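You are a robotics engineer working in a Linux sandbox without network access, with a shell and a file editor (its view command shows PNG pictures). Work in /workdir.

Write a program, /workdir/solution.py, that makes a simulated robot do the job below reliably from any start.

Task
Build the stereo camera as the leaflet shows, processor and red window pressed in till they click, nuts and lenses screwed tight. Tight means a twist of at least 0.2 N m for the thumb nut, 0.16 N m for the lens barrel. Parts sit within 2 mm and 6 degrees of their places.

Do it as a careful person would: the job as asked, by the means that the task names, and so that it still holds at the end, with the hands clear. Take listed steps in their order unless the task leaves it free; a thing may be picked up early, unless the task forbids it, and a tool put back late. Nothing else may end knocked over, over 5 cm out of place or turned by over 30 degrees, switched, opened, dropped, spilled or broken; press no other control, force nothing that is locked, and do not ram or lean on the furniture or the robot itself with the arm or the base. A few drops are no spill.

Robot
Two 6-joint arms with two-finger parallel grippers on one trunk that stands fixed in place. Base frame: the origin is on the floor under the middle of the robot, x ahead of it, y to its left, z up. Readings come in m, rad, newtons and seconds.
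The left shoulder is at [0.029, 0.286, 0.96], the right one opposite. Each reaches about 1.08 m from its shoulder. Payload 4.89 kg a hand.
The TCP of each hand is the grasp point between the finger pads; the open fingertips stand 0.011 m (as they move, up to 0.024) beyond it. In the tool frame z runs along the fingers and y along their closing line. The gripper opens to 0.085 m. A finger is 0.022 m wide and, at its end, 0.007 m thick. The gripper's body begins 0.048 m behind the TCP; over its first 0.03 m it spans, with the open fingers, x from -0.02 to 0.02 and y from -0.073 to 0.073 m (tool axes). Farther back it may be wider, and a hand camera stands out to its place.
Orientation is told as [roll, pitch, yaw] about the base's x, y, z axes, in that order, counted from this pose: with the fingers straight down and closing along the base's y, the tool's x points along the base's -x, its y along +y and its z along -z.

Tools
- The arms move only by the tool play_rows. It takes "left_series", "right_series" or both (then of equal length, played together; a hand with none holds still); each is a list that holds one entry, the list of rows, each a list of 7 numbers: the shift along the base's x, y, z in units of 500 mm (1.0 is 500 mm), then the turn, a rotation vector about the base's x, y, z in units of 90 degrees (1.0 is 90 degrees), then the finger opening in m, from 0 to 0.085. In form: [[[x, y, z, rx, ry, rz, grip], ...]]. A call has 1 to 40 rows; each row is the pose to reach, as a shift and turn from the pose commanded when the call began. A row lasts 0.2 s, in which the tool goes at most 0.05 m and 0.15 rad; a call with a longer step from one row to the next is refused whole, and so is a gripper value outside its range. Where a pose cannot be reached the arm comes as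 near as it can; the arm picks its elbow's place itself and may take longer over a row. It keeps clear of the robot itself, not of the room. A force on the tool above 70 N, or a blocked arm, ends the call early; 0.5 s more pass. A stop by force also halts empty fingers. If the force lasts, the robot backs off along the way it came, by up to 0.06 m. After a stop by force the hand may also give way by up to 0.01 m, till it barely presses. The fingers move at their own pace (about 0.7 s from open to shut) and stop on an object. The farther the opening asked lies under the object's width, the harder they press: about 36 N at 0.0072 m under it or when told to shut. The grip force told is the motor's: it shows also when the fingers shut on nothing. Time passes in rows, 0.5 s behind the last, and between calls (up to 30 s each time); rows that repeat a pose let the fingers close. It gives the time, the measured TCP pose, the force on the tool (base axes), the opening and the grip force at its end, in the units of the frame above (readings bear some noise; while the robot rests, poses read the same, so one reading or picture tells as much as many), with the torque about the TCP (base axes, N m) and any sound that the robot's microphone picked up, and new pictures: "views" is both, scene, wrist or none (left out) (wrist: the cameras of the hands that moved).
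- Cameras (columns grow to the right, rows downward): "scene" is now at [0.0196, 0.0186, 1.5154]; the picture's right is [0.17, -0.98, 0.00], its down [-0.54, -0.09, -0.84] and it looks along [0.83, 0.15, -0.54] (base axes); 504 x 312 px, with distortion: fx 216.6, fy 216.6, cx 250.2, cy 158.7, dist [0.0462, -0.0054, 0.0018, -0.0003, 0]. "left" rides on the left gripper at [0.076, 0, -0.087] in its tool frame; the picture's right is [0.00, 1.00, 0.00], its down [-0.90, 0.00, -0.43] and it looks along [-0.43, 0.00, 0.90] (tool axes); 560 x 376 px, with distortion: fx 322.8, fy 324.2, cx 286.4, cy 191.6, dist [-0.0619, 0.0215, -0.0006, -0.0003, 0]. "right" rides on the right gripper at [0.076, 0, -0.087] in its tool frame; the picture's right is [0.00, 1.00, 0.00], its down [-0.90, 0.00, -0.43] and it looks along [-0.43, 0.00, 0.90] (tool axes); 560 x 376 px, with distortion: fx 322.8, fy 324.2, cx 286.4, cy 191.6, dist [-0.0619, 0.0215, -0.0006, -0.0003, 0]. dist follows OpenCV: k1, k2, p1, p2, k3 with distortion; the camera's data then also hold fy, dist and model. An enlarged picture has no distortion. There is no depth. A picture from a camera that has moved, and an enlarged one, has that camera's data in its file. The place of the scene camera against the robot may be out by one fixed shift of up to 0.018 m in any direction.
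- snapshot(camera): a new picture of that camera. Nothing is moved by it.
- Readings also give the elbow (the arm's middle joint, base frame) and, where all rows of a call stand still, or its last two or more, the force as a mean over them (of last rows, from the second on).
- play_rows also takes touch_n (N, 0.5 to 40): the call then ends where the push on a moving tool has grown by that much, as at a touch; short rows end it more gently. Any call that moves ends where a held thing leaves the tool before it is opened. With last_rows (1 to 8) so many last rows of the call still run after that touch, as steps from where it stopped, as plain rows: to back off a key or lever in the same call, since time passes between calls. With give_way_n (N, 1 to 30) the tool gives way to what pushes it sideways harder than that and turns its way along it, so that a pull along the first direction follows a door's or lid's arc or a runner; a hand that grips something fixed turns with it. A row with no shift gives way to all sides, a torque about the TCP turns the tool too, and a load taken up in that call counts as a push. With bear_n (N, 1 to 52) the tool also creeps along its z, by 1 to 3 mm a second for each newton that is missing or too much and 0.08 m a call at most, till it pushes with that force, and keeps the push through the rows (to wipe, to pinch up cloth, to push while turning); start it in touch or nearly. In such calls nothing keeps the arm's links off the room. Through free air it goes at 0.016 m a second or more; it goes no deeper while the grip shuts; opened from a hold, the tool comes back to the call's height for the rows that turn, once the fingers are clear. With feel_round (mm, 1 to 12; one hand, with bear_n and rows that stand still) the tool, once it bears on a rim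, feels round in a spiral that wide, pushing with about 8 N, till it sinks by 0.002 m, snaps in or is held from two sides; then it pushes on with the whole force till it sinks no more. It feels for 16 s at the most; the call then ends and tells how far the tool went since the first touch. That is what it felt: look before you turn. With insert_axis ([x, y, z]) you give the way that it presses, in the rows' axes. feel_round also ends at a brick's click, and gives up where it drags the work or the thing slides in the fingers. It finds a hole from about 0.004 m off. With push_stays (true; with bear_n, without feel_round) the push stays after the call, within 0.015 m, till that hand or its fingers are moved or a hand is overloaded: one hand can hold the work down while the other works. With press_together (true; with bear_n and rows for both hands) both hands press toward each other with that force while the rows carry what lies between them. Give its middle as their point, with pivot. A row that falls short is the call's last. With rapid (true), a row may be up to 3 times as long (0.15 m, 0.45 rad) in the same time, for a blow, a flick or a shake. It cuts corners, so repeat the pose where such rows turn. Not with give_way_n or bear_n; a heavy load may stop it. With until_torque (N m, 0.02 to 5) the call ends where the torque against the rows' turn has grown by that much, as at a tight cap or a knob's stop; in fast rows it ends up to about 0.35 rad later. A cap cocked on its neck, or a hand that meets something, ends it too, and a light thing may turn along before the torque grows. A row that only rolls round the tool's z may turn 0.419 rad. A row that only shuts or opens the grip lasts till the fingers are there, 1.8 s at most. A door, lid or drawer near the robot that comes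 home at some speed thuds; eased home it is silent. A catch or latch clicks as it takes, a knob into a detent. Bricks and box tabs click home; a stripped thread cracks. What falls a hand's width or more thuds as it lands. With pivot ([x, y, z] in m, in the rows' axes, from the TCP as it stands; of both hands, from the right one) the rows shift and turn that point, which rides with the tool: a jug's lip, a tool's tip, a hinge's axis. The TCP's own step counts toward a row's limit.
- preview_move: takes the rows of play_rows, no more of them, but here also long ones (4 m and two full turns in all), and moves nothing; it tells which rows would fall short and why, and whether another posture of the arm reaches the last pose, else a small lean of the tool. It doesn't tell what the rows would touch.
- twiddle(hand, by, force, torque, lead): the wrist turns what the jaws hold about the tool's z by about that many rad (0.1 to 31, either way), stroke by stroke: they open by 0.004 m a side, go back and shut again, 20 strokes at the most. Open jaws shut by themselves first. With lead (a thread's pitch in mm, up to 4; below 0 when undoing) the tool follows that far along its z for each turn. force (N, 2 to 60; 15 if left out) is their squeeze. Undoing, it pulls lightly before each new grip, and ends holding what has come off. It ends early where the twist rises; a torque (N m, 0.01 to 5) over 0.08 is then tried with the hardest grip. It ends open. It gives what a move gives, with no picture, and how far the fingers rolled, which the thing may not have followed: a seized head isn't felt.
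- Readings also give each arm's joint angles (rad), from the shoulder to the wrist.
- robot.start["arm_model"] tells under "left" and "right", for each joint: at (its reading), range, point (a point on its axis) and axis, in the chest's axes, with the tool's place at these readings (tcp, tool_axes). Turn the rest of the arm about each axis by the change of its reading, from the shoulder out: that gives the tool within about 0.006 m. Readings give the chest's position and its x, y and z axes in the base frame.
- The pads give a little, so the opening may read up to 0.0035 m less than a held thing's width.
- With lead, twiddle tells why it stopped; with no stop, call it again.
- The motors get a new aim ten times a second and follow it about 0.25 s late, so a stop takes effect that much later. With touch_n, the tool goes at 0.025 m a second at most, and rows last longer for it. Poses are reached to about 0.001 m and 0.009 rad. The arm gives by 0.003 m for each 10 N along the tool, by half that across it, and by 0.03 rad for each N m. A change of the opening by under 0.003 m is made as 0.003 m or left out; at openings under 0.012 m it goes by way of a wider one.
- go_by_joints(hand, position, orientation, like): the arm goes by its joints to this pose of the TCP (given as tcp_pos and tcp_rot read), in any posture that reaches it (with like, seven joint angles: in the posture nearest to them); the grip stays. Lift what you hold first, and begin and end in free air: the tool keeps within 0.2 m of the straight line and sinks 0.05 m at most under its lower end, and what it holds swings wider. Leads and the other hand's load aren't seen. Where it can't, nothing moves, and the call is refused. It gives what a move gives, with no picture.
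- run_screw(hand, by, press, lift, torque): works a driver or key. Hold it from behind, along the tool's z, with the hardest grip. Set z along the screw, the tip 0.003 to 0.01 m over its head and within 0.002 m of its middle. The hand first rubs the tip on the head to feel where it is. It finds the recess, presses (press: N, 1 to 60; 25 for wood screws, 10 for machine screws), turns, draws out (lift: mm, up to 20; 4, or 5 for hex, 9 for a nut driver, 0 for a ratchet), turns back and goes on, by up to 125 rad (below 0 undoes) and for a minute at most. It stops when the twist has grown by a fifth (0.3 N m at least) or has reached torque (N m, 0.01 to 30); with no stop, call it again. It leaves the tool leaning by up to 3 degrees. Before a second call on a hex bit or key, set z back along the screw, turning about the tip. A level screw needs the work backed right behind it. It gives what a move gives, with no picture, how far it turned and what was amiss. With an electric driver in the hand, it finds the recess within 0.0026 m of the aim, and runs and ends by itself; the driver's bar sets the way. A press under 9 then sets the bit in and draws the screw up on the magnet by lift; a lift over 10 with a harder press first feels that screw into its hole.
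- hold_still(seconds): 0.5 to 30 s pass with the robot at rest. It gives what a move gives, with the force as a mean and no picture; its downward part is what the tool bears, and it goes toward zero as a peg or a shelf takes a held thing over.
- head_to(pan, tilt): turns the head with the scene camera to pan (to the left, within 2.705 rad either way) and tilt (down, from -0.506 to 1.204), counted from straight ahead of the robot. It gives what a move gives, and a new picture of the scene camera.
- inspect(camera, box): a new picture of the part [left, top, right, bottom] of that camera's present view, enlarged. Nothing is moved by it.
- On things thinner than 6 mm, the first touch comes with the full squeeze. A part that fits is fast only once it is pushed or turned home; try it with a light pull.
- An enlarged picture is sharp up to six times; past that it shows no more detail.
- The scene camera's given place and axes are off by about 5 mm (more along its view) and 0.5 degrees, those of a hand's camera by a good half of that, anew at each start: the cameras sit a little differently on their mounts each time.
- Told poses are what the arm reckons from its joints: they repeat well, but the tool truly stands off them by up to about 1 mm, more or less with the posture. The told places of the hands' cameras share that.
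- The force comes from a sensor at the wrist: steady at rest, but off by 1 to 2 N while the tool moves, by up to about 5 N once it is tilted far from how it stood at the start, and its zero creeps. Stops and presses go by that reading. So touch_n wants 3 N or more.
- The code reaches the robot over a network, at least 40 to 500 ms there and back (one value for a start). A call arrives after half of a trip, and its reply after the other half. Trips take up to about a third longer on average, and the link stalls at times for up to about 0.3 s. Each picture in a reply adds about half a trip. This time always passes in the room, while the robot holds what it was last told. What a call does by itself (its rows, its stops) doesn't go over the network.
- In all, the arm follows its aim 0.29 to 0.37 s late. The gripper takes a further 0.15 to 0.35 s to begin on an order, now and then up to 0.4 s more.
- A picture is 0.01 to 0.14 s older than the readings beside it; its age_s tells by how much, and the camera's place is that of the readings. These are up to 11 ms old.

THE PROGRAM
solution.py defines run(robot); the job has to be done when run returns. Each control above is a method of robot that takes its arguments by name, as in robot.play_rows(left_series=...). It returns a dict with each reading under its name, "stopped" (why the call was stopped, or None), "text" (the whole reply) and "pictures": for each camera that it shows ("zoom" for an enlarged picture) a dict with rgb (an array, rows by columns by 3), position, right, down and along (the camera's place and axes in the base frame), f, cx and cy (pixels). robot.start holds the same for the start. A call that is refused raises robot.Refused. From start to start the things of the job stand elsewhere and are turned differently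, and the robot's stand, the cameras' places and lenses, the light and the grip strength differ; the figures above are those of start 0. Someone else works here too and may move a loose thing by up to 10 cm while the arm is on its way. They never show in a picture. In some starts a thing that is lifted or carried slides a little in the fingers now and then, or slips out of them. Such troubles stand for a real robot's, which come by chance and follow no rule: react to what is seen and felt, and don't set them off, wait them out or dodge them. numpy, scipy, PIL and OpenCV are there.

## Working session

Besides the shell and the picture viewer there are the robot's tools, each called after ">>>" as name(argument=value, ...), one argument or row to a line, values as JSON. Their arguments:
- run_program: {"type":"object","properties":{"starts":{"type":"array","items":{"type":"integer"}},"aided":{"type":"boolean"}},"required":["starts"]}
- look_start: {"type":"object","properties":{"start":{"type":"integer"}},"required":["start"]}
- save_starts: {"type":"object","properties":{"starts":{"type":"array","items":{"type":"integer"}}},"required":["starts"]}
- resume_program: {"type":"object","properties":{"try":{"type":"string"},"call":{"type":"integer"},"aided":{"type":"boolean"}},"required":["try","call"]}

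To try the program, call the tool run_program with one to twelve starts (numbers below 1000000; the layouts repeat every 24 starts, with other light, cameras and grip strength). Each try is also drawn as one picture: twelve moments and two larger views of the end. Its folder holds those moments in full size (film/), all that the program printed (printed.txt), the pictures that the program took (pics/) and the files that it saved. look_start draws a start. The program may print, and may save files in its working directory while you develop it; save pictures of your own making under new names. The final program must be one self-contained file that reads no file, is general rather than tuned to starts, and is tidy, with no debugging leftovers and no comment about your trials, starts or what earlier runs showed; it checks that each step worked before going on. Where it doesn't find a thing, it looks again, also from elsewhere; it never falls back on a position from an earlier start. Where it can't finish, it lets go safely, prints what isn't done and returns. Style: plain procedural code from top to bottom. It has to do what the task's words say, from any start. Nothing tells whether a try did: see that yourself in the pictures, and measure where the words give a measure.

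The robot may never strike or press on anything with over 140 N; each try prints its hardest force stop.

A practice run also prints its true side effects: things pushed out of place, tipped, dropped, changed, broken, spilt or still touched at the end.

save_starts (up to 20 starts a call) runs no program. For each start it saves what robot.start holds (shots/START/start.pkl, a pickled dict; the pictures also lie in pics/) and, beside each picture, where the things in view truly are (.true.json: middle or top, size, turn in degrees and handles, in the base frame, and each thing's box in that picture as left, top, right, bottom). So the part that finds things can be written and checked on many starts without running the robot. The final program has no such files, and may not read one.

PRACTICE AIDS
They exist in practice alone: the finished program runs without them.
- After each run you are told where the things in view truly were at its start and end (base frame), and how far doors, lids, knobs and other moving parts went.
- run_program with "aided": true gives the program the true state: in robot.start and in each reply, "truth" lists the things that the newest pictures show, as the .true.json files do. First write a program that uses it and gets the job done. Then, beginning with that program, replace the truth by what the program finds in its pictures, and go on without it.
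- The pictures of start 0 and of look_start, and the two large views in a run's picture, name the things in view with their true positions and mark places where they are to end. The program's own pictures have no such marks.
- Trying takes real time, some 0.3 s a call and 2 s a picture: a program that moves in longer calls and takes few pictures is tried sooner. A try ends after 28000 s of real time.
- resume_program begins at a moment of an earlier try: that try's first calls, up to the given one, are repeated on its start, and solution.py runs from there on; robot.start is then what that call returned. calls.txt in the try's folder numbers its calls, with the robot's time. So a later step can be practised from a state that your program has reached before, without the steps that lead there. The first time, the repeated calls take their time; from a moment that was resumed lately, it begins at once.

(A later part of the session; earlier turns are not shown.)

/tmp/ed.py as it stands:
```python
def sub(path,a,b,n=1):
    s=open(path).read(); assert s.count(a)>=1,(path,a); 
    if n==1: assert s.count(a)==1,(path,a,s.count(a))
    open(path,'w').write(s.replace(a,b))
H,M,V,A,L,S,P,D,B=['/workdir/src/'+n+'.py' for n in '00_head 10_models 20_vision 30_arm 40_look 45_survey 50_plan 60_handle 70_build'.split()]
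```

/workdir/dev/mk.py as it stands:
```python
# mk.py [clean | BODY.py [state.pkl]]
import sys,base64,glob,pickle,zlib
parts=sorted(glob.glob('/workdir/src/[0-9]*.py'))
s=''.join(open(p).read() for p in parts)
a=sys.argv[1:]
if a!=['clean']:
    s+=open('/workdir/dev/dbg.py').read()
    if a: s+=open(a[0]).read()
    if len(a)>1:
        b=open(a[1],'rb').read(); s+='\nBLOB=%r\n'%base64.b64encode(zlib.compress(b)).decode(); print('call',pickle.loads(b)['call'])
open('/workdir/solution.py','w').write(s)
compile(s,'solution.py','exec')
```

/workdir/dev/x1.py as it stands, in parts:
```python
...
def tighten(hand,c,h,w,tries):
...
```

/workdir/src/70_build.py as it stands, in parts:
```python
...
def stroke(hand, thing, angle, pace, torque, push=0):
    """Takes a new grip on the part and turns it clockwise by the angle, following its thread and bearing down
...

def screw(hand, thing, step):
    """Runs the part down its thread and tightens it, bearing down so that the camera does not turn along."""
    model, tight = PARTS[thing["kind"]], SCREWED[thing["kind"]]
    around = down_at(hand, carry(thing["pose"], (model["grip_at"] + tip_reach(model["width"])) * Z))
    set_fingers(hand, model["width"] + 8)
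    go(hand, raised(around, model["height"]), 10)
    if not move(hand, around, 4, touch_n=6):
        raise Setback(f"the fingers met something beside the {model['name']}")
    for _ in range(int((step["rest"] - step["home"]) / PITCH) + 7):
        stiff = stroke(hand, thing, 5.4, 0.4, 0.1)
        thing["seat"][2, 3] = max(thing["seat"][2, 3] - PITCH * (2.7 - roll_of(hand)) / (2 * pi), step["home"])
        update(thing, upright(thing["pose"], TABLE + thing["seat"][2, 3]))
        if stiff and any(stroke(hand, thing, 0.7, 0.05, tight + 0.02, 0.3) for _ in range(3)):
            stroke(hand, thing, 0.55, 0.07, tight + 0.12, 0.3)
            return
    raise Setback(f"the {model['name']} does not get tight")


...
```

```bash
cd /workdir && python3 - <<'E'
exec(open('/tmp/ed.py').read())
sub(B,'''def screw(hand, thing, step):
    """Runs the part down its thread and tightens it, bearing down so that the camera does not turn along."""
''','''def tighten(hand, thing, angle, pace, torque):
    """Makes up to four slow strokes, bearing down so that the camera does not turn along, and tells whether
    the twist rose to the torque."""
    return any(stroke(hand, thing, angle, pace, torque, 0.3) for _ in range(4))


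def screw(hand, thing, step):
    """Runs the part down its thread, makes sure that it is tight and adds a margin."""
''')
sub(B,'''        if stiff and any(stroke(hand, thing, 0.7, 0.05, tight + 0.02, 0.3) for _ in range(3)):
            stroke(hand, thing, 0.55, 0.07, tight + 0.12, 0.3)
''','''        if stiff and tighten(hand, thing, 0.7, 0.05, tight + 0.02):
            tighten(hand, thing, 0.55, 0.07, tight + 0.12)
''')
E
python3 dev/mk.py && cat src/10_models.py src/20_vision.py src/40_look.py
```

```text
# ---------------------------------------------------------------- What the parts look like
# An edge is sampled as rows of five vectors: the point, the edge's direction, the way out of the
# part, the way it has to face the camera to be seen, and the tint that is stronger inside than outside.

ANY = np.zeros(3)
LIGHT = np.ones(3) / 3
DARK = -LIGHT
RED = np.array([1, -1, 0])
GOLD = np.array([0.7, 0.3, -1])
GREEN = np.array([-1, 1.5, -0.7])
BLUE = np.array([-1, -0.2, 1.1])
PURPLE = np.array([0.4, -1.1, 0.6])
VIOLET = np.array([-0.3, -0.9, 1])
GREY = np.array([1.2, -1.4, 0.5])
REDDER, GREENER, BLUER = np.eye(3)
NEAR, FAR = 1, -1


def ring(radius, z, tint, at=(0, 0), side=0, hole=False):
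    count = int(np.clip(5 * radius, 20, 60))
    angles = (np.arange(count) + 0.5) * 2 * pi / count
    radial = np.column_stack([np.cos(angles), np.sin(angles), np.zeros(count)])
    out = -radial if hole else radial
    return np.stack([radial * radius + [*at, z], np.cross(Z, radial), out, side * out, np.tile(tint, (count, 1))], 1)


def line(start, end, out, tint, side=0, step=2.0):
    start, end = np.array(start, float), np.array(end, float)
    length = norm(end - start)
    count = max(2, round(length / step))
    points = start + np.outer((np.arange(count) + 0.5) / count, end - start)
    vectors = (end - start) / length, out, side * out, tint
    return np.stack([points, *(np.tile(vector, (count, 1)) for vector in vectors)], 1)


def rectangle(sx, sy, z, tint, at=(0, 0), side=0, step=2.0, trim=1.0):
    lines = []
    for out, along, across, length in ((X, Y, sx, sy), (-X, Y, sx, sy), (Y, X, sy, sx), (-Y, X, sy, sx)):
        middle, half = [*at, z] + out * across / 2, along * (length / 2 - trim)
        lines.append(line(middle - half, middle + half, out, tint, side, step))
    return np.concatenate(lines)


def plate_edges():
    edges = [rectangle(257.7, 57, 9, GREY, step=4, trim=3),
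             ring(10.48, 17.2, DARK, (18, 0), FAR), ring(10.48, 10, DARK, (18, 0), NEAR),
             rectangle(18, 32, 11.25, DARK, (-19, 0), FAR), rectangle(18, 32, 10, DARK, (-19, 0), NEAR)]
    for s in (1, -1):
        edges += [rectangle(30.3, 30.3, 11.1, VIOLET, (55 * s, 0), FAR, trim=3),
                  rectangle(30.3, 30.3, 10, DARK, (55 * s, 0), NEAR, trim=3)]
        for z, side in ((10, NEAR), (16.35, FAR)):
            edges += [line((13.7 * s - 19, -10, z), (13.7 * s - 19, 10, z), s * X, DARK, side),
                      line((-24, 21.7 * s, z), (-14, 21.7 * s, z), s * Y, DARK, side)]
    return edges


def plate_solids():
    solids = [block(258, 58, 0, 9), drum(10.5, 9, 17.2, (18, 0))]
    for s in (1, -1):
        solids += [drum(3, 9, 24, (113 * s, 0)), block(2.2, 23, 9, 16.3, (12.6 * s - 19, 0)),
                   block(13, 2.2, 9, 16.3, (-19, 20.6 * s))]
        solids += [drum(1.5, 9, 18, (x + 16.5 * s, 16.5 * s)) for x in (55, -55)]
    return solids


def processor_edges():
    edges = [rectangle(22, 37.8, z, PURPLE, side=side, step=1.3) for z, side in ((1.6, FAR), (0, NEAR))]
    for s in (1, -1):
        edges.append(line((7.84 * s, -11, 18.15), (7.84 * s, 11, 18.15), s * X, PURPLE, FAR))
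        edges += [line((fin - 0.4, 13 * s, 18.15), (fin + 0.4, 13 * s, 18.15), s * Y, PURPLE, FAR)
                  for fin in 3.57 * np.arange(-2, 3)]
    return edges


def cover_edges():
    edges = [rectangle(160.2, 53.4, 27.9, BLUE, side=FAR, step=5, trim=4),
             rectangle(159.2, 52.3, 0, BLUE, side=NEAR, step=5, trim=4)]
    for x, outer, inner, top in ((55, 16.74, 12.6, 34.5), (-55, 16.74, 12.6, 34.5), (18, 10.94, 7.18, 31.5)):
        edges += [ring(outer, top, REDDER, (x, 0)), ring(inner, top - 0.6, REDDER, (x, 0), NEAR, hole=True),
                  ring(inner + 0.4, top, REDDER, (x, 0), FAR, hole=True)]
    for s in (1, -1):
        edges.append(ring(3.53, 4.3, BLUER, (113 * s, 0), hole=True))
        for z, side in ((4.3, FAR), (0, NEAR)):
            edges.append(line((127 * s, -12, z), (127 * s, 12, z), s * X, BLUE, side))
            edges += [line((90 * s, 13.9 * t, z), (125 * s, 13.9 * t, z), t * Y, BLUE, side, 3) for t in (1, -1)]
    return edges


def part(name, edges, solids, radius, height, period, width, grip_at, grip_yaws=np.arange(24) * pi / 12):
    """The first two edges are the part's outline, the others are marks on it. The period is the turn after which
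    it is the same again: 0 for a round one. It is held by its first solid, across its width, with the fingertips
    at the height grip_at and the tool at one of the yaws."""
    return {"name": name, "edges": np.concatenate(edges), "marks": np.concatenate(edges[2:]),
            "solids": np.array(solids), "corners": np.concatenate([corners_of(solid) for solid in solids]),
            "radius": radius, "height": height, "period": period, "long": radius > 100,
            "width": width, "grip_at": grip_at, "grip_yaws": grip_yaws}


PARTS = {
    "plate": part("back plate", plate_edges(), plate_solids(), 132, 24, 2 * pi, 58, 2, (0, pi)),
    "processor": part("processor", processor_edges(), [block(16, 26, 1.6, 18), block(22, 38, 0, 1.6)],
                      22, 18.5, pi, 16, 7.5, (pi / 2, -pi / 2)),
    "projector": part("dot projector",
                      [ring(7.07, 22.5, GOLD, side=FAR), ring(6.98, 0.2, GOLD, side=NEAR),
                       ring(3.97, 24.1, GOLD, hole=True)],
                      [drum(7, 0, 24)], 7, 24, 0, 14, 10),
    "board": part("sensor board",
                  [rectangle(40.63, 40.63, 1.6, GREEN, side=FAR), rectangle(40.83, 40.83, 0, GREEN, side=NEAR),
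                   ring(12.5, 13.1, -GREENER, side=FAR), ring(12.5, 1.6, -GREENER, side=NEAR),
                   ring(3.1, 1.65, RED, (16.53, 16.53)), ring(3.1, 1.65, RED, (-16.53, -16.53))],
                  [drum(12.5, 0, 13.4), block(41, 41, 0, 1.6)], 29, 13.6, pi, 25, 4),
    "filter": part("filter cell",
                   [ring(9.06, 12.75, RED, side=FAR), ring(8.96, 0.56, RED, side=NEAR),
                    ring(6.55, 13.4, RED, hole=True)],
                   [drum(9, 0, 13.5)], 9, 14, 0, 18, 7),
    "cover": part("front cover", cover_edges(),
                  [block(160, 54, 0, 28.5), block(254, 28, 0, 4.3), drum(16.7, 0, 34.5, (55, 0)),
                   drum(16.7, 0, 34.5, (-55, 0)), drum(11, 0, 31.5, (18, 0))],
                  128, 35, 2 * pi, 54, 6, (0, pi)),
    "nut": part("thumb nut",
                [ring(12.24, 15.18, GREY, side=FAR), ring(12.82, 14.8, GREY, side=NEAR),
                 ring(3.49, 15, LIGHT, side=FAR, hole=True), ring(3.49, 14.6, LIGHT, side=NEAR, hole=True)],
                [drum(12.8, 5, 14.8), drum(8, 0, 5)], 13, 15, 0, 25.5, 4),
    "window": part("red window",
                   [ring(11.03, 14.3, RED, side=FAR), ring(11, 3.82, RED, side=NEAR), ring(6.98, 16.1, RED, hole=True)],
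                   [drum(11, 4, 15), drum(7, 0, 4)], 11, 16, 0, 22, 7),
    "lens": part("lens barrel",
                 [ring(15.4, 32.7, DARK, side=FAR), ring(15.96, 6, DARK, side=NEAR),
                  ring(15.73, 28.95, LIGHT, side=NEAR), ring(15.73, 30.45, DARK, side=NEAR)],
                 [drum(16, 6, 32.5), drum(12.5, 0, 6)], 16.5, 33, 0, 32.6, 17.5),
}
# Each part's colour against the table's, as logarithms: of red over green, of blue over green, and of brightness.
COLOURS = {"plate": (0.15, 0.1, 0), "processor": (0.55, 0.87, -0.8), "projector": (0.24, -0.68, -0.55),
           "board": (-0.58, -0.32, -0.65), "filter": (0.7, -0.7, -0.5), "cover": (-0.26, 0.38, -0.35),
           "nut": (0.15, 0.1, 0.15), "window": (1.1, 0.02, -0.7), "lens": (0.12, 0.1, -1.1)}
TUMBLING = ("processor", "projector", "filter", "nut", "window", "lens")


def top_up(pose):
    return pose[2, 2] > 0.84


def contour(kind, pose, eye):
    """The edges to look for: the part's own while its top faces up, else the rims and flanks of its solids."""
    model = PARTS[kind]
    if top_up(pose) or kind not in TUMBLING:
        return model["edges"]
    side, edges = np.cross(Z, carry(inv(pose), eye)), [model["marks"]]
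    for solid in model["solids"]:
        sx, sy, (low, high) = width_of(solid, X), width_of(solid, Y), ends_of(solid)
        if model["period"]:
            edges += [rectangle(sx, sy, z, ANY) for z in (low, high)]
            flanks = [(s * sx * X + t * sy * Y) / 2 for s in (1, -1) for t in (1, -1)]
        else:
            edges += [ring(sx / 2 - 0.2, z, ANY) for z in (low + 0.2, high - 0.2)]
            flanks = [s * sx / 2 * side / norm(side) for s in (1, -1)]
        edges += [line(flank + low * Z, flank + high * Z, flank / norm(flank), ANY, step=1.3) for flank in flanks]
    return np.concatenate(edges)


# The leaflet's steps. For each: the part, its place along the back plate, and heights above the table of its
# underside: where it clears what it goes into, under which it has found its way in, where it comes to
# rest, and where it is home.
STEPS = [dict(zip(("kind", "x", "over", "entered", "rest", "home"), step)) for step in (
    ("processor", -19, 19.5, 15.2, 13.1, 12),
    ("projector", 18, 20.5, 14.5, 10, 10),
    ("board", 55, 21, 16, 12, 12),
    ("board", -55, 21, 16, 12, 12),
    ("filter", 55, 28.5, 23.3, 21.1, 21.1),
    ("filter", -55, 28.5, 23.3, 21.1, 21.1),
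    ("cover", 0, 38, 20, 10, 10),
    ("nut", 113, 27, 22.8, 21.3, 14.3),
    ("nut", -113, 27, 22.8, 21.3, 14.3),
    ("window", 18, 45, 41, 39, 37.9),
    ("lens", 55, 47.5, 43.8, 42.5, 38.5),
    ("lens", -55, 47.5, 43.8, 42.5, 38.5))]
PRESSED = {"processor": 18.4, "window": 15.7}     # the height of the face to press on
SCREWED = {"nut": 0.2, "lens": 0.16}            # the twist that counts as tight, in N m
PITCH = 1


def tip_reach(opening):
    """How far the fingertips stand beyond the TCP."""
    return np.interp(opening, [20, 40, 60, 72, 85], [24.2, 22.6, 19.0, 15.7, 10.95])


def finger_edges(opening):
    tip, inner = tip_reach(opening), opening / 2
    edges = []
    for s in (1, -1):
        edges += [line((10.95, s * (inner + 1.55), tip - 36), (10.95, s * (inner + 1.55), tip - 8), -s * Y, LIGHT),
                  line((10.95, s * (inner + 6.58), tip - 33), (10.95, s * (inner + 6.58), tip - 13), s * Y, LIGHT),
                  line((-10.95, s * inner, tip - 36), (-10.95, s * inner, tip - 8), -s * Y, DARK),
                  line((-4, s * inner, tip), (4, s * inner, tip), -s * Y, DARK, step=1.3),
                  line((9.5, s * (inner + 1.5), tip - 1.28), (9.5, s * (inner + 5.8), tip - 1.28), Z, DARK, step=0.5),
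                  line((10.95, s * (inner + 2.2), tip - 37.4), (10.95, s * (inner + 5.8), tip - 37.4), -Z, LIGHT,
                       step=0.7)]
    return np.concatenate(edges)


def finger_boxes(opening):
    """The fingers and their knuckles, as boxes from corner to corner in the tool's frame."""
    tip, inner = tip_reach(opening), opening / 2
    return [((-width, s * inner, tip - back), (width, s * (inner + thick), tip - front))
            for width, thick, front, back in ((11, 6.5, 0, 6.5), (11, 13, 6.5, 38), (14, 27, 38, 65)) for s in (1, -1)]


BODY_BOXES = [((-20, -73, -78), (20, 73, -48)), ((-45, -45, -200), (45, 45, -78)), ((40, -30, -130), (100, 30, -72))]


# ---------------------------------------------------------------- Measuring a part by its edges

def project(view, points):
    """Where points show in a view, and how far off they are."""
    seen = carry(inv(view["pose"]), points)
    depth = np.maximum(seen[..., 2], 1.0)
    return view["centre"] + view["f"] * seen[..., :2] / depth[..., None], depth


def sample(image, at):
    return cv2.remap(image, at.astype(np.float32), None, cv2.INTER_LINEAR, borderMode=cv2.BORDER_REPLICATE)


def outline(edges, pose, view):
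    """Where the edges show in a view, and the outward normal of each there."""
    at, along, out = (project(view, carry(pose, edges[:, 0] + step))[0]
                      for step in (0, 0.1 * edges[:, 1], 0.1 * edges[:, 2]))
    normal = (along - at)[:, ::-1] * [1, -1]
    normal *= (np.sign(np.sum(normal * (out - at), 1)) / (norm(normal, axis=1) + 1e-12))[:, None]
    return at, normal


def in_sight(edges, pose, view, solids):
    """The edges that face the camera, lie in the picture and are not behind one of the solids."""
    points, eye = carry(pose, edges[:, 0]), view["pose"][:3, 3]
    rays = (eye - points) @ pose[:3, :3]
    facing = np.sum(edges[:, 3] * rays, 1) > 0.03 * norm(rays, axis=1)
    at = project(view, points)[0]
    inside = np.all((at > 6) & (at < np.array(view["image"].shape[1::-1]) - 7), 1)
    return edges[(facing | ~edges[:, 3].any(1)) & inside & ~hidden(points, eye, solids)]


def strength(change, edges):
    """How well a change of colour from outside to inside speaks for each edge."""
    return np.where(edges[:, 4].any(1), np.einsum("snc,nc->sn", change, edges[:, 4]), norm(change, axis=2) / 1.7)


def search(sights, poses, shifts, grain):
    """Of these poses, each moved by each shift, the one whose edges agree best with the views, and its score."""
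    scores = np.tile(-0.3 * norm(shifts, axis=1), (len(poses), 1))
    for view, edges in sights:
        scale = view["f"] / project(view, carry(poses[0], edges[:, 0].mean(0)))[1]
        image = cv2.GaussianBlur(view["image"], (0, 0), max(0.4 * grain * scale, 0.3))
        for score, pose in zip(scores, poses):
            across = outline(edges, pose, view)[1] * max(0.7 * grain * scale, 1)
            at = project(view, carry(pose, edges[:, 0]) + shifts[:, None])[0]
            change = sample(image, at - across) - sample(image, at + across)
            score += np.sum(np.tanh(strength(change, edges) / 25) - 0.4, 1)
    best_pose, best_shift = np.unravel_index(scores.argmax(), scores.shape)
    return frame(shifts[best_shift]) @ poses[best_pose], scores.max()


def match(view, edges, pose, reach):
    """Looks across each edge for its step in the picture: gives the points, their pixels and their normals."""
    at, normal = outline(edges, pose, view)
    span = reach * view["f"] / np.median(project(view, carry(pose, edges[:, 0]))[1])
    steps = 0.5 * np.arange(-int(2 * span) - 5, int(2 * span) + 6)
    profiles = sample(view["image"], at + steps[:, None, None] * normal)
    slope = strength(-8 * gaussian_filter1d(profiles, 2.0, axis=0, order=1, mode="nearest"), edges).T
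    before, here, after = slope[:, :-2], slope[:, 1:-1], slope[:, 2:]
    merit = np.where((here >= before) & (here > after), here, 0) * np.exp(-0.5 * (steps[1:-1] / (0.8 * span + 1)) ** 2)
    offset = steps[1:-1] + 0.25 * (before - after) / np.minimum(before - 2 * here + after, -1e-9)
    offset = np.take_along_axis(offset, merit.argmax(1)[:, None], 1)
    found = merit.max(1) > np.where(edges[:, 4].any(1), 3, 6)
    return edges[found, 0], (at + offset * normal)[found], normal[found]


def fit(sights, pose, slack, prior):
    """Fits the pose to the views, within the slack (three shifts, three turns) of the prior one.
    Gives the pose and the share of the edges that were found where it puts them."""
    slack = np.array(slack, float)
    pixel = max(project(view, pose[:3, 3])[1] / view["f"] for view, _ in sights)
    tolerance = max(0.3, 0.9 * pixel)
    for reach in tolerance * np.array([5, 3.3, 2, 1.3]):
        matches = [(view, *match(view, edges, pose, reach)) for view, edges in sights]
        for _ in range(4):
            slopes, misses = [], []
            for view, points, pixels, normals in matches:
                to_camera = inv(view["pose"]) @ pose
                seen = carry(to_camera, points)
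                ray = seen[:, :2] / seen[:, 2:]
                misses.append(np.sum((ray - (pixels - view["centre"]) / view["f"]) * normals, 1) * seen[:, 2])
                push = np.column_stack([normals, -np.sum(normals * ray, 1)]) @ to_camera[:3, :3]
                slopes.append(np.hstack([push, np.cross(points, push)]))
            slopes, misses = np.concatenate(slopes), np.concatenate(misses)
            weighted = slopes.T / (tolerance * (1 + (misses / max(reach / 4, 0.3)) ** 2)) ** 2
            step = np.linalg.solve(weighted @ slopes + np.diag(slack ** -2),
                                   -weighted @ misses - twist(inv(prior) @ pose) / slack ** 2)
            pose = pose @ frame(step[:3], step[3:])
    return pose, np.sum(np.abs(misses) < tolerance) / sum(len(edges) for _, edges in sights)


# ---------------------------------------------------------------- Keeping track of the parts

CELL = 10
CELLS = grid((400, 700, 0), CELL).reshape(141, 81, 3) + (800, 0, TABLE)     # the map of the table, a row for each y


def cells_at(points):
    """The columns and rows of the map at these points."""
    cells = np.round((points[..., :2] - CELLS[0, 0, :2]) / CELL)
    return np.clip(cells, 0, np.array(CELLS.shape[1::-1]) - 1).astype(np.int32)


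def name_of(thing):
    return PARTS[thing["kind"]]["name"]


def height_of(thing):
    return thing["pose"][2, 3] - TABLE


def hull(thing):
    return carry(thing["pose"], PARTS[thing["kind"]]["corners"])


def distance_to(thing, points):
    """How near the points come to the thing, seen from above."""
    footprint = cv2.convexHull(hull(thing)[:, :2].astype(np.float32))
    return min(-cv2.pointPolygonTest(footprint, point[:2].tolist(), True) for point in points)


def block_out(bare, thing):
    cv2.fillConvexPoly(bare, cv2.convexHull(cells_at(hull(thing))), 0)


def forget(thing):
    things[:] = [other for other in things if other is not thing]


def lose(thing):
    """Notes that it is no longer known how the thing lies, and where to look for it."""
    forget(thing)
    block_out(bench["bare"], thing)
    bench["lost"][thing["kind"]] = thing["pose"]


def loose(kind):
    return [thing for thing in things if thing["kind"] == kind and thing["seat"] is None]


def built(kind, x):
    """The part of this kind that sits at this place along the back plate, if there is one."""
    return next((thing for thing in things if thing["kind"] == kind and thing["seat"] is not None
                 and abs(thing["seat"][0, 3] - x) < 10), None)


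def missing(kind):
    return sum(thing["kind"] == kind for thing in things) < max(1, sum(step["kind"] == kind for step in STEPS))


def fallen(thing):
    """Whether the thing is loose, but does not stand upright on the table."""
    return thing["seat"] is None and (thing["pose"][2, 2] < 0.99 or height_of(thing) > 3)


def update(thing, pose):
    """Notes the thing's pose. The back plate and all that is built in go together."""
    thing["pose"] = pose
    if thing["seat"] is not None:
        bench["work"] = pose @ inv(thing["seat"])
        for other in things:
            if other["seat"] is not None:
                other["pose"] = bench["work"] @ other["seat"]


def solids_around(thing=None):
    solids = [posed(PARTS[other["kind"]]["solids"], other["pose"]) for other in things if other is not thing]
    return np.concatenate([np.zeros((0, 18, 4)), *solids])


# ---------------------------------------------------------------- Looking closely

def zoom(hand, point, radius):
    """An enlarged view from the hand's camera that shows at least the radius around the point."""
    camera, size = dict(hands[hand], pose=tool(hand) @ hands[hand]["mount"]), hands[hand]["size"]
    at, depth = project(camera, point)
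    half = size * np.clip(radius * camera["f"] / depth / size[1], 1 / 12, 1 / 2)
    at = np.clip(at, half, size - half)
    picture = call("inspect", camera=hand, box=[int(edge) for edge in (*at - half, *at + half)])["pictures"]["zoom"]
    fingers = [block(abs(b[0] - a[0]), abs(b[1] - a[1]), a[2], b[2], ((a[0] + b[0]) / 2, (a[1] + b[1]) / 2))
               for a, b in finger_boxes(gap_of(hand))]
    return {"image": cv2.GaussianBlur(picture["rgb"].astype(np.float32), (0, 0), 0.8), "pose": camera["pose"],
            "f": picture["f"], "centre": np.array([picture["cx"], picture["cy"]]),
            "fingers": posed(fingers, tool(hand), 0.7)}


def close_up(hand, thing, margin):
    model = PARTS[thing["kind"]]
    radius = min(model["radius"] + model["height"] / 4 + margin, 70)
    return zoom(hand, carry(thing["pose"], model["height"] / 2 * Z), radius)


def calibrate(hand):
    """Finds how the camera really sits on the hand from where it sees the fingers, and tells whether it could."""
    pose, edges = tool(hand), finger_edges(gap_of(hand))
    views = [zoom(hand, carry(pose, (0, 46 * s, -8)), 24) for s in (1, -1)]
    sights = [(view, in_sight(edges, pose, view, np.zeros((0, 1, 4)))) for view in views]
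    shifts = grid((8, 8, 16), 1) @ views[0]["pose"][:3, :3].T
    seen = search([(view, edges[::2]) for view, edges in sights], [pose], shifts, 1)[0]
    seen, share = fit(sights, seen, (10, 10, 10, 0.01, 0.01, 0.01), seen)
    if share > 0.7:
        hands[hand]["mount"] = inv(seen) @ views[0]["pose"]
    return share > 0.7


def shown(thing, pose, view):
    """Those edges of the thing that the view should show if it had this pose."""
    solids = [posed(PARTS[thing["kind"]]["solids"], pose, -0.7), view["fingers"]]
    for other in things:
        if other is not thing:
            joined = thing["seat"] is not None and other["seat"] is not None
            place = pose @ inv(thing["seat"]) @ other["seat"] if joined else other["pose"]
            solids.append(posed(PARTS[other["kind"]]["solids"], place, 1.2))
    return in_sight(contour(thing["kind"], pose, view["pose"][:3, 3]), pose, view, np.concatenate(solids))


def measure(thing, view, pose, span, swing=0.1, rise=0.3, tilt=0.004):
    """Fits the thing to the view, after a search of span mm and swing rad around the pose. Rise and tilt tell
    how unsure its height and level are. Gives its pose and the share of the edges that bear it out."""
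    swing = swing if PARTS[thing["kind"]]["period"] else 0
    slack = (3, 3, rise, tilt, tilt, 0.1 if swing else 1e-4)
    for grain in (4, 2, 1, 0):
        edges = shown(thing, pose, view)
        if len(edges) < 12:
            return pose, 0
        if grain and span > grain ** 2 - 2:
            step = grain / norm(edges[:, 0, :2], axis=1).max()
            poses = [pose @ frame(turn=turn * Z) for turn in grid([swing], step)]
            pose = search([(view, edges[::grain])], poses, grid((span, span, 0), grain), grain)[0]
            span, swing = min(span, grain), min(swing, step)
    return fit([(view, edges)], pose, slack, pose)


def locate(thing, view, span=8, swing=0.1):
    """Measures the thing near where it should stand, and tells whether it is there."""
    level = TABLE if thing["seat"] is None else TABLE + thing["seat"][2, 3]
    pose, share = measure(thing, view, upright(thing["pose"], level), span, swing)
    if share > 0.55:
        update(thing, pose)
    return share > 0.55
```

```bash
cd /workdir && cat src/45_survey.py src/60_handle.py
```

```text
# ---------------------------------------------------------------- Finding the parts that stand on the table

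def colours(image):
    """The colour of each pixel against the table's green."""
    logs = np.log(image + 10)
    colour = np.dstack([logs[..., ::2] - logs[..., 1:2], logs.mean(2)])
    green = (colour[..., 0] < -0.08) & (colour[..., 1] < 0) & (image[..., 1] > 50)
    return colour - (np.median(colour[green], 0) if green.mean() > 0.02 else (-0.15, -0.1, 5))


def off_table(image):
    colour = colours(image)
    return (norm(colour[..., :2], axis=2) > 0.11) | (colour[..., 2] < -0.8)


def coloured_like(image, kind):
    """Which pixels have the part's colour, which glare may have paled."""
    seen, known = (np.multiply(colour, (1, 1, 0.2)) for colour in (colours(image), COLOURS[kind]))
    expected = np.clip(seen @ known / (known @ known), 0.6, 1)[..., None] * known
    return norm(seen - expected, axis=2) < 0.45 * norm(expected, axis=2)


def silhouette(view, corners, margin=0):
    at, depth = project(view, corners)
    shape, border = np.zeros(view["image"].shape[:2], np.uint8), cv2.convexHull(at.round().astype(np.int32))
    if depth.min() > 30:
        cv2.fillConvexPoly(shape, border, 1)
        cv2.polylines(shape, [border], True, 1, 1 + int(2 * margin * view["f"] / depth.mean()))
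    return shape > 0


def on_level(view, pixels, level):
    """The points at this height that the pixels show."""
    rays = np.column_stack([(pixels - view["centre"]) / view["f"], np.ones(len(pixels))]) @ view["pose"][:3, :3].T
    return view["pose"][:3, 3] + rays * (level - view["pose"][2, 3]) / np.minimum(rays[:, 2:], -0.1)


def extent(view, blob):
    """The pose of a blob, with x along its longer side, and its length."""
    points = on_level(view, np.argwhere(blob)[:, ::-1], TABLE + 10)
    middle, sides, angle = cv2.minAreaRect(points[:, :2].astype(np.float32))
    return frame((*middle, TABLE + 10), (np.radians(angle) + (sides[0] < sides[1]) * pi / 2) * Z), max(sides)


def identify(hand, view, place, length):
    """The upright part that makes a blob of this length at this place in the view, if there is one."""
    if 200 < length < 330:
        guesses = [(kind, yaw_of(place) + flip, 0.1) for kind in ("plate", "cover") for flip in (0, pi)]
    elif 10 < length < 85:
        guesses = [(kind, yaw, pi / 4 + 0.1) for kind, model in PARTS.items()
                   if 0.2 < model["radius"] / length < 1.2 for yaw in np.arange(0, model["period"] or 1, pi / 2)]
    else:
        return None
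    closer, middle = zoom(hand, place[:3, 3], length / 2 + 12), project(view, place[:3, 3])[0]
    best, found = 0.76, None
    for kind, yaw, swing in guesses:
        thing = {"kind": kind, "seat": None}
        guess = frame(on_level(view, middle[None], TABLE + PARTS[kind]["height"] / 2)[0], yaw * Z)
        thing["pose"], share = measure(thing, closer, upright(guess, TABLE), 10, swing)
        if share > best:
            best, found = share, thing
    return found


def look_around(hand):
    """Brings what is known of the parts and of the bare table up to date with all that the hand's camera shows.
    Gives the places where something lies that is no upright part."""
    view = zoom(hand, tool(hand)[:3, 3], np.inf)
    taken = off_table(view["image"])
    for thing in [thing for thing in things if thing["seat"] is None]:
        shape = silhouette(view, hull(thing))
        whole = shape.sum() > 30 and not shape[[0, -1]].any() and not shape[:, [0, -1]].any()
        if whole and taken[shape].mean() < 0.15:
            forget(thing)
    fingers = [carry(tool(hand), box_points(finger_boxes(gap_of(hand))[side::2], 50)) for side in (0, 1)]
    veiled = silhouette(view, fingers[0], 2) | silhouette(view, fingers[1], 2)
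    strange, places = np.zeros_like(taken), []
    while True:
        for thing in things:
            taken &= ~silhouette(view, hull(thing), 6)
        count, labels, boxes, _ = cv2.connectedComponentsWithStats((taken & ~strange & ~veiled).astype(np.uint8))
        whole = np.all((boxes[:, :2] > 0) & (boxes[:, :2] + boxes[:, 2:4] < taken.shape[::-1]), 1)
        blobs = [label for label in range(1, count) if whole[label] and boxes[label, 4] > 25]
        if not blobs:
            break
        blob = labels == max(blobs, key=lambda label: boxes[label, 4])
        place, length = extent(view, blob)
        found = identify(hand, view, place, length)
        if found and not any(norm((found["pose"] - thing["pose"])[:2, 3]) < 12 for thing in things):
            things.append(found)
        elif binary_dilation(blob)[veiled].any():
            veiled |= blob
        else:
            strange |= blob
            if 10 < length < 330 and place[0, 3] < 1080 and abs(place[1, 3]) < 570:
                places.append(place)
    at = project(view, CELLS)[0]
    state = sample(np.where(strange, 1, np.where(taken | veiled, 0, 2)).astype(np.float32), at)
    inside = np.all((at > 2) & (at < np.array(taken.shape[::-1]) - 3), 2)
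    bench["bare"][inside & (state == 2)] = 1
    bench["bare"][inside & (state == 1)] = 0
    return places


# ---------------------------------------------------------------- Making out a part that has fallen

def clearance(points):
    """How far the points lie outside all known parts."""
    return heights_over(solids_around(), points).max(1).min(0, initial=np.inf)


def likely_points(kind, views, place):
    """Up to six points around the place, outside the known parts, at which the views show the part's colour."""
    model = PARTS[kind]
    if model["long"]:
        return [np.r_[place[:2, 3], TABLE + 32]]
    points, found = grid((80, 80, 32), 4) + (*place[:2, 3], TABLE + 36), []
    free = clearance(points)
    votes = (free > 3) & (np.minimum(free, points[:, 2] - TABLE) < 22)
    for view in views:
        at, depth = project(view, points)
        size, patches = min(model["radius"], 16) * view["f"] / depth.mean(), view["patches"].astype(np.float32)
        spots = cv2.GaussianBlur(patches, (0, 0), 0.6 * size) - cv2.GaussianBlur(patches, (0, 0), 2 * size)
        votes = votes * np.maximum(sample(np.pad(spots[1:-1, 1:-1], 1), at[None])[0], 0.02)
    while len(found) < 6 and votes.max() > 0.08 ** len(views):
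        found.append(points[votes.argmax()])
        votes[norm((points - found[-1])[:, :2], axis=1) < 22] = 0
    return found


def slanted(kind, yaw):
    """The attitudes of a part that lies top up, level or propped on something; a long one keeps about its yaw."""
    model = PARTS[kind]
    if model["long"]:
        yaws = [yaw + flip + swing for flip in (0, pi) for swing in grid([0.3], 0.06)[:, 0]]
    else:
        yaws = np.arange(0, model["period"] or 0.1, 0.3)
    most = np.array([0.45, min(0.45, 12 / model["radius"]), 0])
    slants = [np.zeros(3)] + [most * frame(turn=way * pi / 3 * Z)[:3, 0] for way in range(6)]
    return [frame(turn=yaw * Z) @ frame(turn=slant) for yaw in yaws for slant in slants]


def tumbled(kind):
    """The attitudes of a part that leans far over, lies on its side or is upside down."""
    if PARTS[kind]["period"]:
        ways, yaws, lying = np.arange(24) * pi / 12, (0, pi / 2), 1.83
        inverted = [(way, pi, 0) for way in ways[:12]]
    else:
        ways, yaws, lying, inverted = np.arange(36) * pi / 18, (0,), pi / 2, [(0, pi, 0)]
    angles = inverted + [(way, tilt, yaw) for tilt in (0.8, lying) for way in ways for yaw in yaws]
    return [frame(turn=turn) for turn in Rotation.from_euler("ZYZ", angles).as_rotvec()]


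def believable(thing, views, share):
    """Whether enough edges bear the thing's pose out, its colour shows there, and it neither floats nor is sunk
    into the table or another part."""
    needed = 0.5 if thing["kind"] not in TUMBLING else 0.65 if top_up(thing["pose"]) else 0.35
    patches = np.concatenate([view["patches"][silhouette(view, hull(thing))] for view in views])
    middle = carry(thing["pose"], [PARTS[thing["kind"]]["height"] / 2 * Z])
    lowest = hull(thing)[:, 2].min() - TABLE
    borne = lowest > -4.5 and min(lowest, clearance(hull(thing)).min()) < 8
    return share > needed and patches.mean() > 0.2 and clearance(middle)[0] > 2 and borne


def best_attitude(thing, views, point, attitudes):
    """Tries the thing in each attitude around the point. Gives the best pose that can be believed, if there is
    one, after the share of the edges that bear it out."""
    model, starts, fits = PARTS[thing["kind"]], [], [(0, 0, None)]
    span, grain = np.clip(model["radius"] / 2, 6, 20), np.clip(model["radius"] / 8, 2, 4)
    shifts, skip = grid((span, span, 16 if model["long"] else 10), grain), 1 + int(model["radius"] / 25)
    for attitude in attitudes:
        pose = frame(point) @ attitude @ frame(-model["height"] / 2 * Z)
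        lowest = carry(pose, model["corners"])[:, 2].min() - TABLE
        level = grain * max(0, round(lowest / grain))
        pose = raised(pose, level - lowest)
        sights = [(view, edges) for view in views if len(edges := shown(thing, pose, view)[::skip])]
        starts.append(search(sights, [pose], shifts[shifts[:, 2] >= -level], grain))
    for pose, _ in sorted(starts, key=lambda start: -start[1])[:6]:
        for _ in range(3):
            sights = [(view, edges) for view in views if len(edges := shown(thing, pose, view)) > 8]
            if len(sights) < 2:
                break
            pose, share = fit(sights, pose, (5, 5, 5, 0.15, 0.15, 0.15 if model["period"] else 1e-4), pose)
        else:
            if believable(dict(thing, pose=pose), views, share):
                fits.append(((share - 0.25) * sum(len(edges) for _, edges in sights), share, pose))
    return max(fits, key=lambda entry: entry[0])[1:]


def make_out(kind, views, place):
    """The part of this kind that the views show around the place, however it lies, if there is one."""
    thing, fits = {"kind": kind, "seat": None}, [(0, None)]
    views = [dict(view, patches=coloured_like(view["image"], kind)) for view in views]
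    for point in likely_points(kind, views, place):
        fits.append(best_attitude(thing, views, point, slanted(kind, yaw_of(place))))
        if kind in TUMBLING and fits[-1][0] < 0.82:
            fits.append(best_attitude(thing, views, point, tumbled(kind)))
        if max(share for share, _ in fits) > 0.5:
            break
    share, pose = max(fits, key=lambda entry: entry[0])
    return dict(thing, pose=pose) if share else None


# ---------------------------------------------------------------- Taking and putting down

def hover(hand, thing, hold, opening):
    """Brings the opened fingers over the thing."""
    hands[hand]["opening"] = opening
    travel(hand, raised(thing["pose"] @ hold, np.ptp(hull(thing)[:, 2]) + 10))


def grip(hand, thing, hold, width):
    """Lowers the fingers around the thing and shuts them on it, where it is this wide."""
    goal = thing["pose"] @ hold
    go(hand, raised(goal, np.ptp(hull(thing)[:, 2])))
    if not move(hand, goal, 4, touch_n=6):
        if tool(hand)[2, 3] > goal[2, 3] + 3:
            lose(thing)
            raise Setback(f"the fingers met something beside the {name_of(thing)}")
        move(hand, raised(tool(hand), 1), 4)
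    set_fingers(hand, 0)
    if not -2.5 < gap_of(hand) - width < 7:
        lose(thing)
        raise Setback(f"the fingers missed the {name_of(thing)}")
    hands[hand].update(load=thing, in_hand=inv(tool(hand)) @ thing["pose"])


def pick(hand, thing, hold):
    """Measures an upright part from above, grips it and measures how it sits in the fingers."""
    width = PARTS[thing["kind"]]["width"]
    hover(hand, thing, hold, width + FINGER_ROOM)
    if not locate(thing, close_up(hand, thing, 14)):
        lose(thing)
        raise Setback(f"the {name_of(thing)} is not where it was")
    grip(hand, thing, hold, width)
    pose, share = measure(thing, close_up(hand, thing, 3), thing["pose"], 3, 0.05, 0.2)
    if share > 0.4:
        thing["pose"] = pose
    hands[hand].update(in_hand=inv(tool(hand)) @ thing["pose"], share=max(share, 0.5))


def check_hold(hand):
    thing = hands[hand]["load"]
    pose, share = measure(thing, close_up(hand, thing, 3), thing["pose"], 2, 0.03, tilt=0.01)
    slide = twist(inv(thing["pose"]) @ pose)
    if norm(slide[:3]) > 0.6 or norm(slide[3:]) > 0.02 or share < 0.65 * hands[hand]["share"]:
        raise Setback(f"the {name_of(thing)} has slid in the fingers")


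def set_down(hand, spot):
    """Lowers the load on to the spot by feel, lets go and rises clear of it."""
    thing = hands[hand]["load"]
    travel(hand, raised(spot @ inv(hands[hand]["in_hand"]), 12))
    move(hand, raised(aim(hand), -18), 1.5, touch_n=4)
    let_go(hand, FINGER_ROOM)
    rise = np.ptp(hull(thing)[:, 2]) + 10
    if fallen(thing):
        lose(thing)
    else:
        thing["pose"] = upright(thing["pose"], TABLE)
    go(hand, raised(aim(hand), rise), 10)


def relay(thing, toward, suits):
    """Moves the thing to a free spot on the table that suits, and tells whether there was a way to."""
    for _, hand, hold in takes(thing, thing["pose"])[:1] or leaning_takes(thing)[:8]:
        spot = stopover(thing, hand, hold, toward, suits)
        if spot is not None:
            pick(hand, thing, hold)
            set_down(hand, spot)
            return True
    return False


def make_room(thing, pose):
    """Moves one of the loose parts that stand next to the thing, in this pose, out of the way."""
    there = dict(thing, pose=pose)
    for gap, other in cheapest((distance_to(there, hull(other)), other) for other in things
                               if other is not thing and other["seat"] is None and not fallen(other)):
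        if gap < 60 and relay(other, other["pose"][:3, 3], lambda spot: distance_to(there, [spot[:3, 3]]) > 80):
            return
    if fallen(thing):
        lose(thing)
    raise Setback(f"neither hand can get at the {name_of(thing)} or its place")


def turn_up(thing):
    """Puts a fallen part down more upright, or first makes room to get at it. It is then to be looked at again."""
    way = way_up(thing)
    if way is None:
        make_room(thing, thing["pose"])
    else:
        hand, hold, width, room, spot = way
        hover(hand, thing, hold, width + room)
        grip(hand, thing, hold, width)
        set_down(hand, spot)
    lose(thing)


def recover():
    """Looks for the parts that were lost, and stands up those that have fallen over or on to something."""
    for _ in range(6):
        while bench["lost"]:
            hunt(*bench["lost"].popitem())
        lying = [thing for thing in things if fallen(thing)]
        if not lying:
            return
        turn_up(lying[0])
    raise Setback(f"the {name_of(lying[0])} does not stay upright")


def find(kind):
    """The loose parts of this kind; if none is known, the table is searched again from other places."""
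    recover()
    for shift in (0, 70, -70):
        if not loose(kind):
            survey(shift, kind)
            recover()
    if not loose(kind):
        raise Setback(f"no {PARTS[kind]['name']} is to be seen")
    return loose(kind)


def fetch(kind, goal):
    """Takes up a part of this kind with a hand and hold that can put it at the goal. Where it stands too far
    for that, it is first brought nearer. Gives the hand and the pose, alike to the goal, to put the part in."""
    for _ in range(4):
        ways = [(direct_way(thing, thing["pose"], goal), thing) for thing in find(kind)]
        (cost, hand, hold, end), thing = min(ways, key=lambda way: (way[0][0], norm((way[1]["pose"] - goal)[:3, 3])))
        if cost < np.inf:
            pick(hand, thing, hold)
            return hand, end
        able = {hand for end in alike(kind, goal)[:2] for _, hand, _ in takes(thing, end, RELEASE_ROOM)}
        if not able:
            make_room(thing, goal)
        elif not relay(thing, goal[:3, 3], lambda spot: any(stretch_left(hand, spot[:3, 3]) > 25 for hand in able)):
            make_room(thing, thing["pose"])
    raise Setback(f"no way was found to bring the {PARTS[kind]['name']} to its place")
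```

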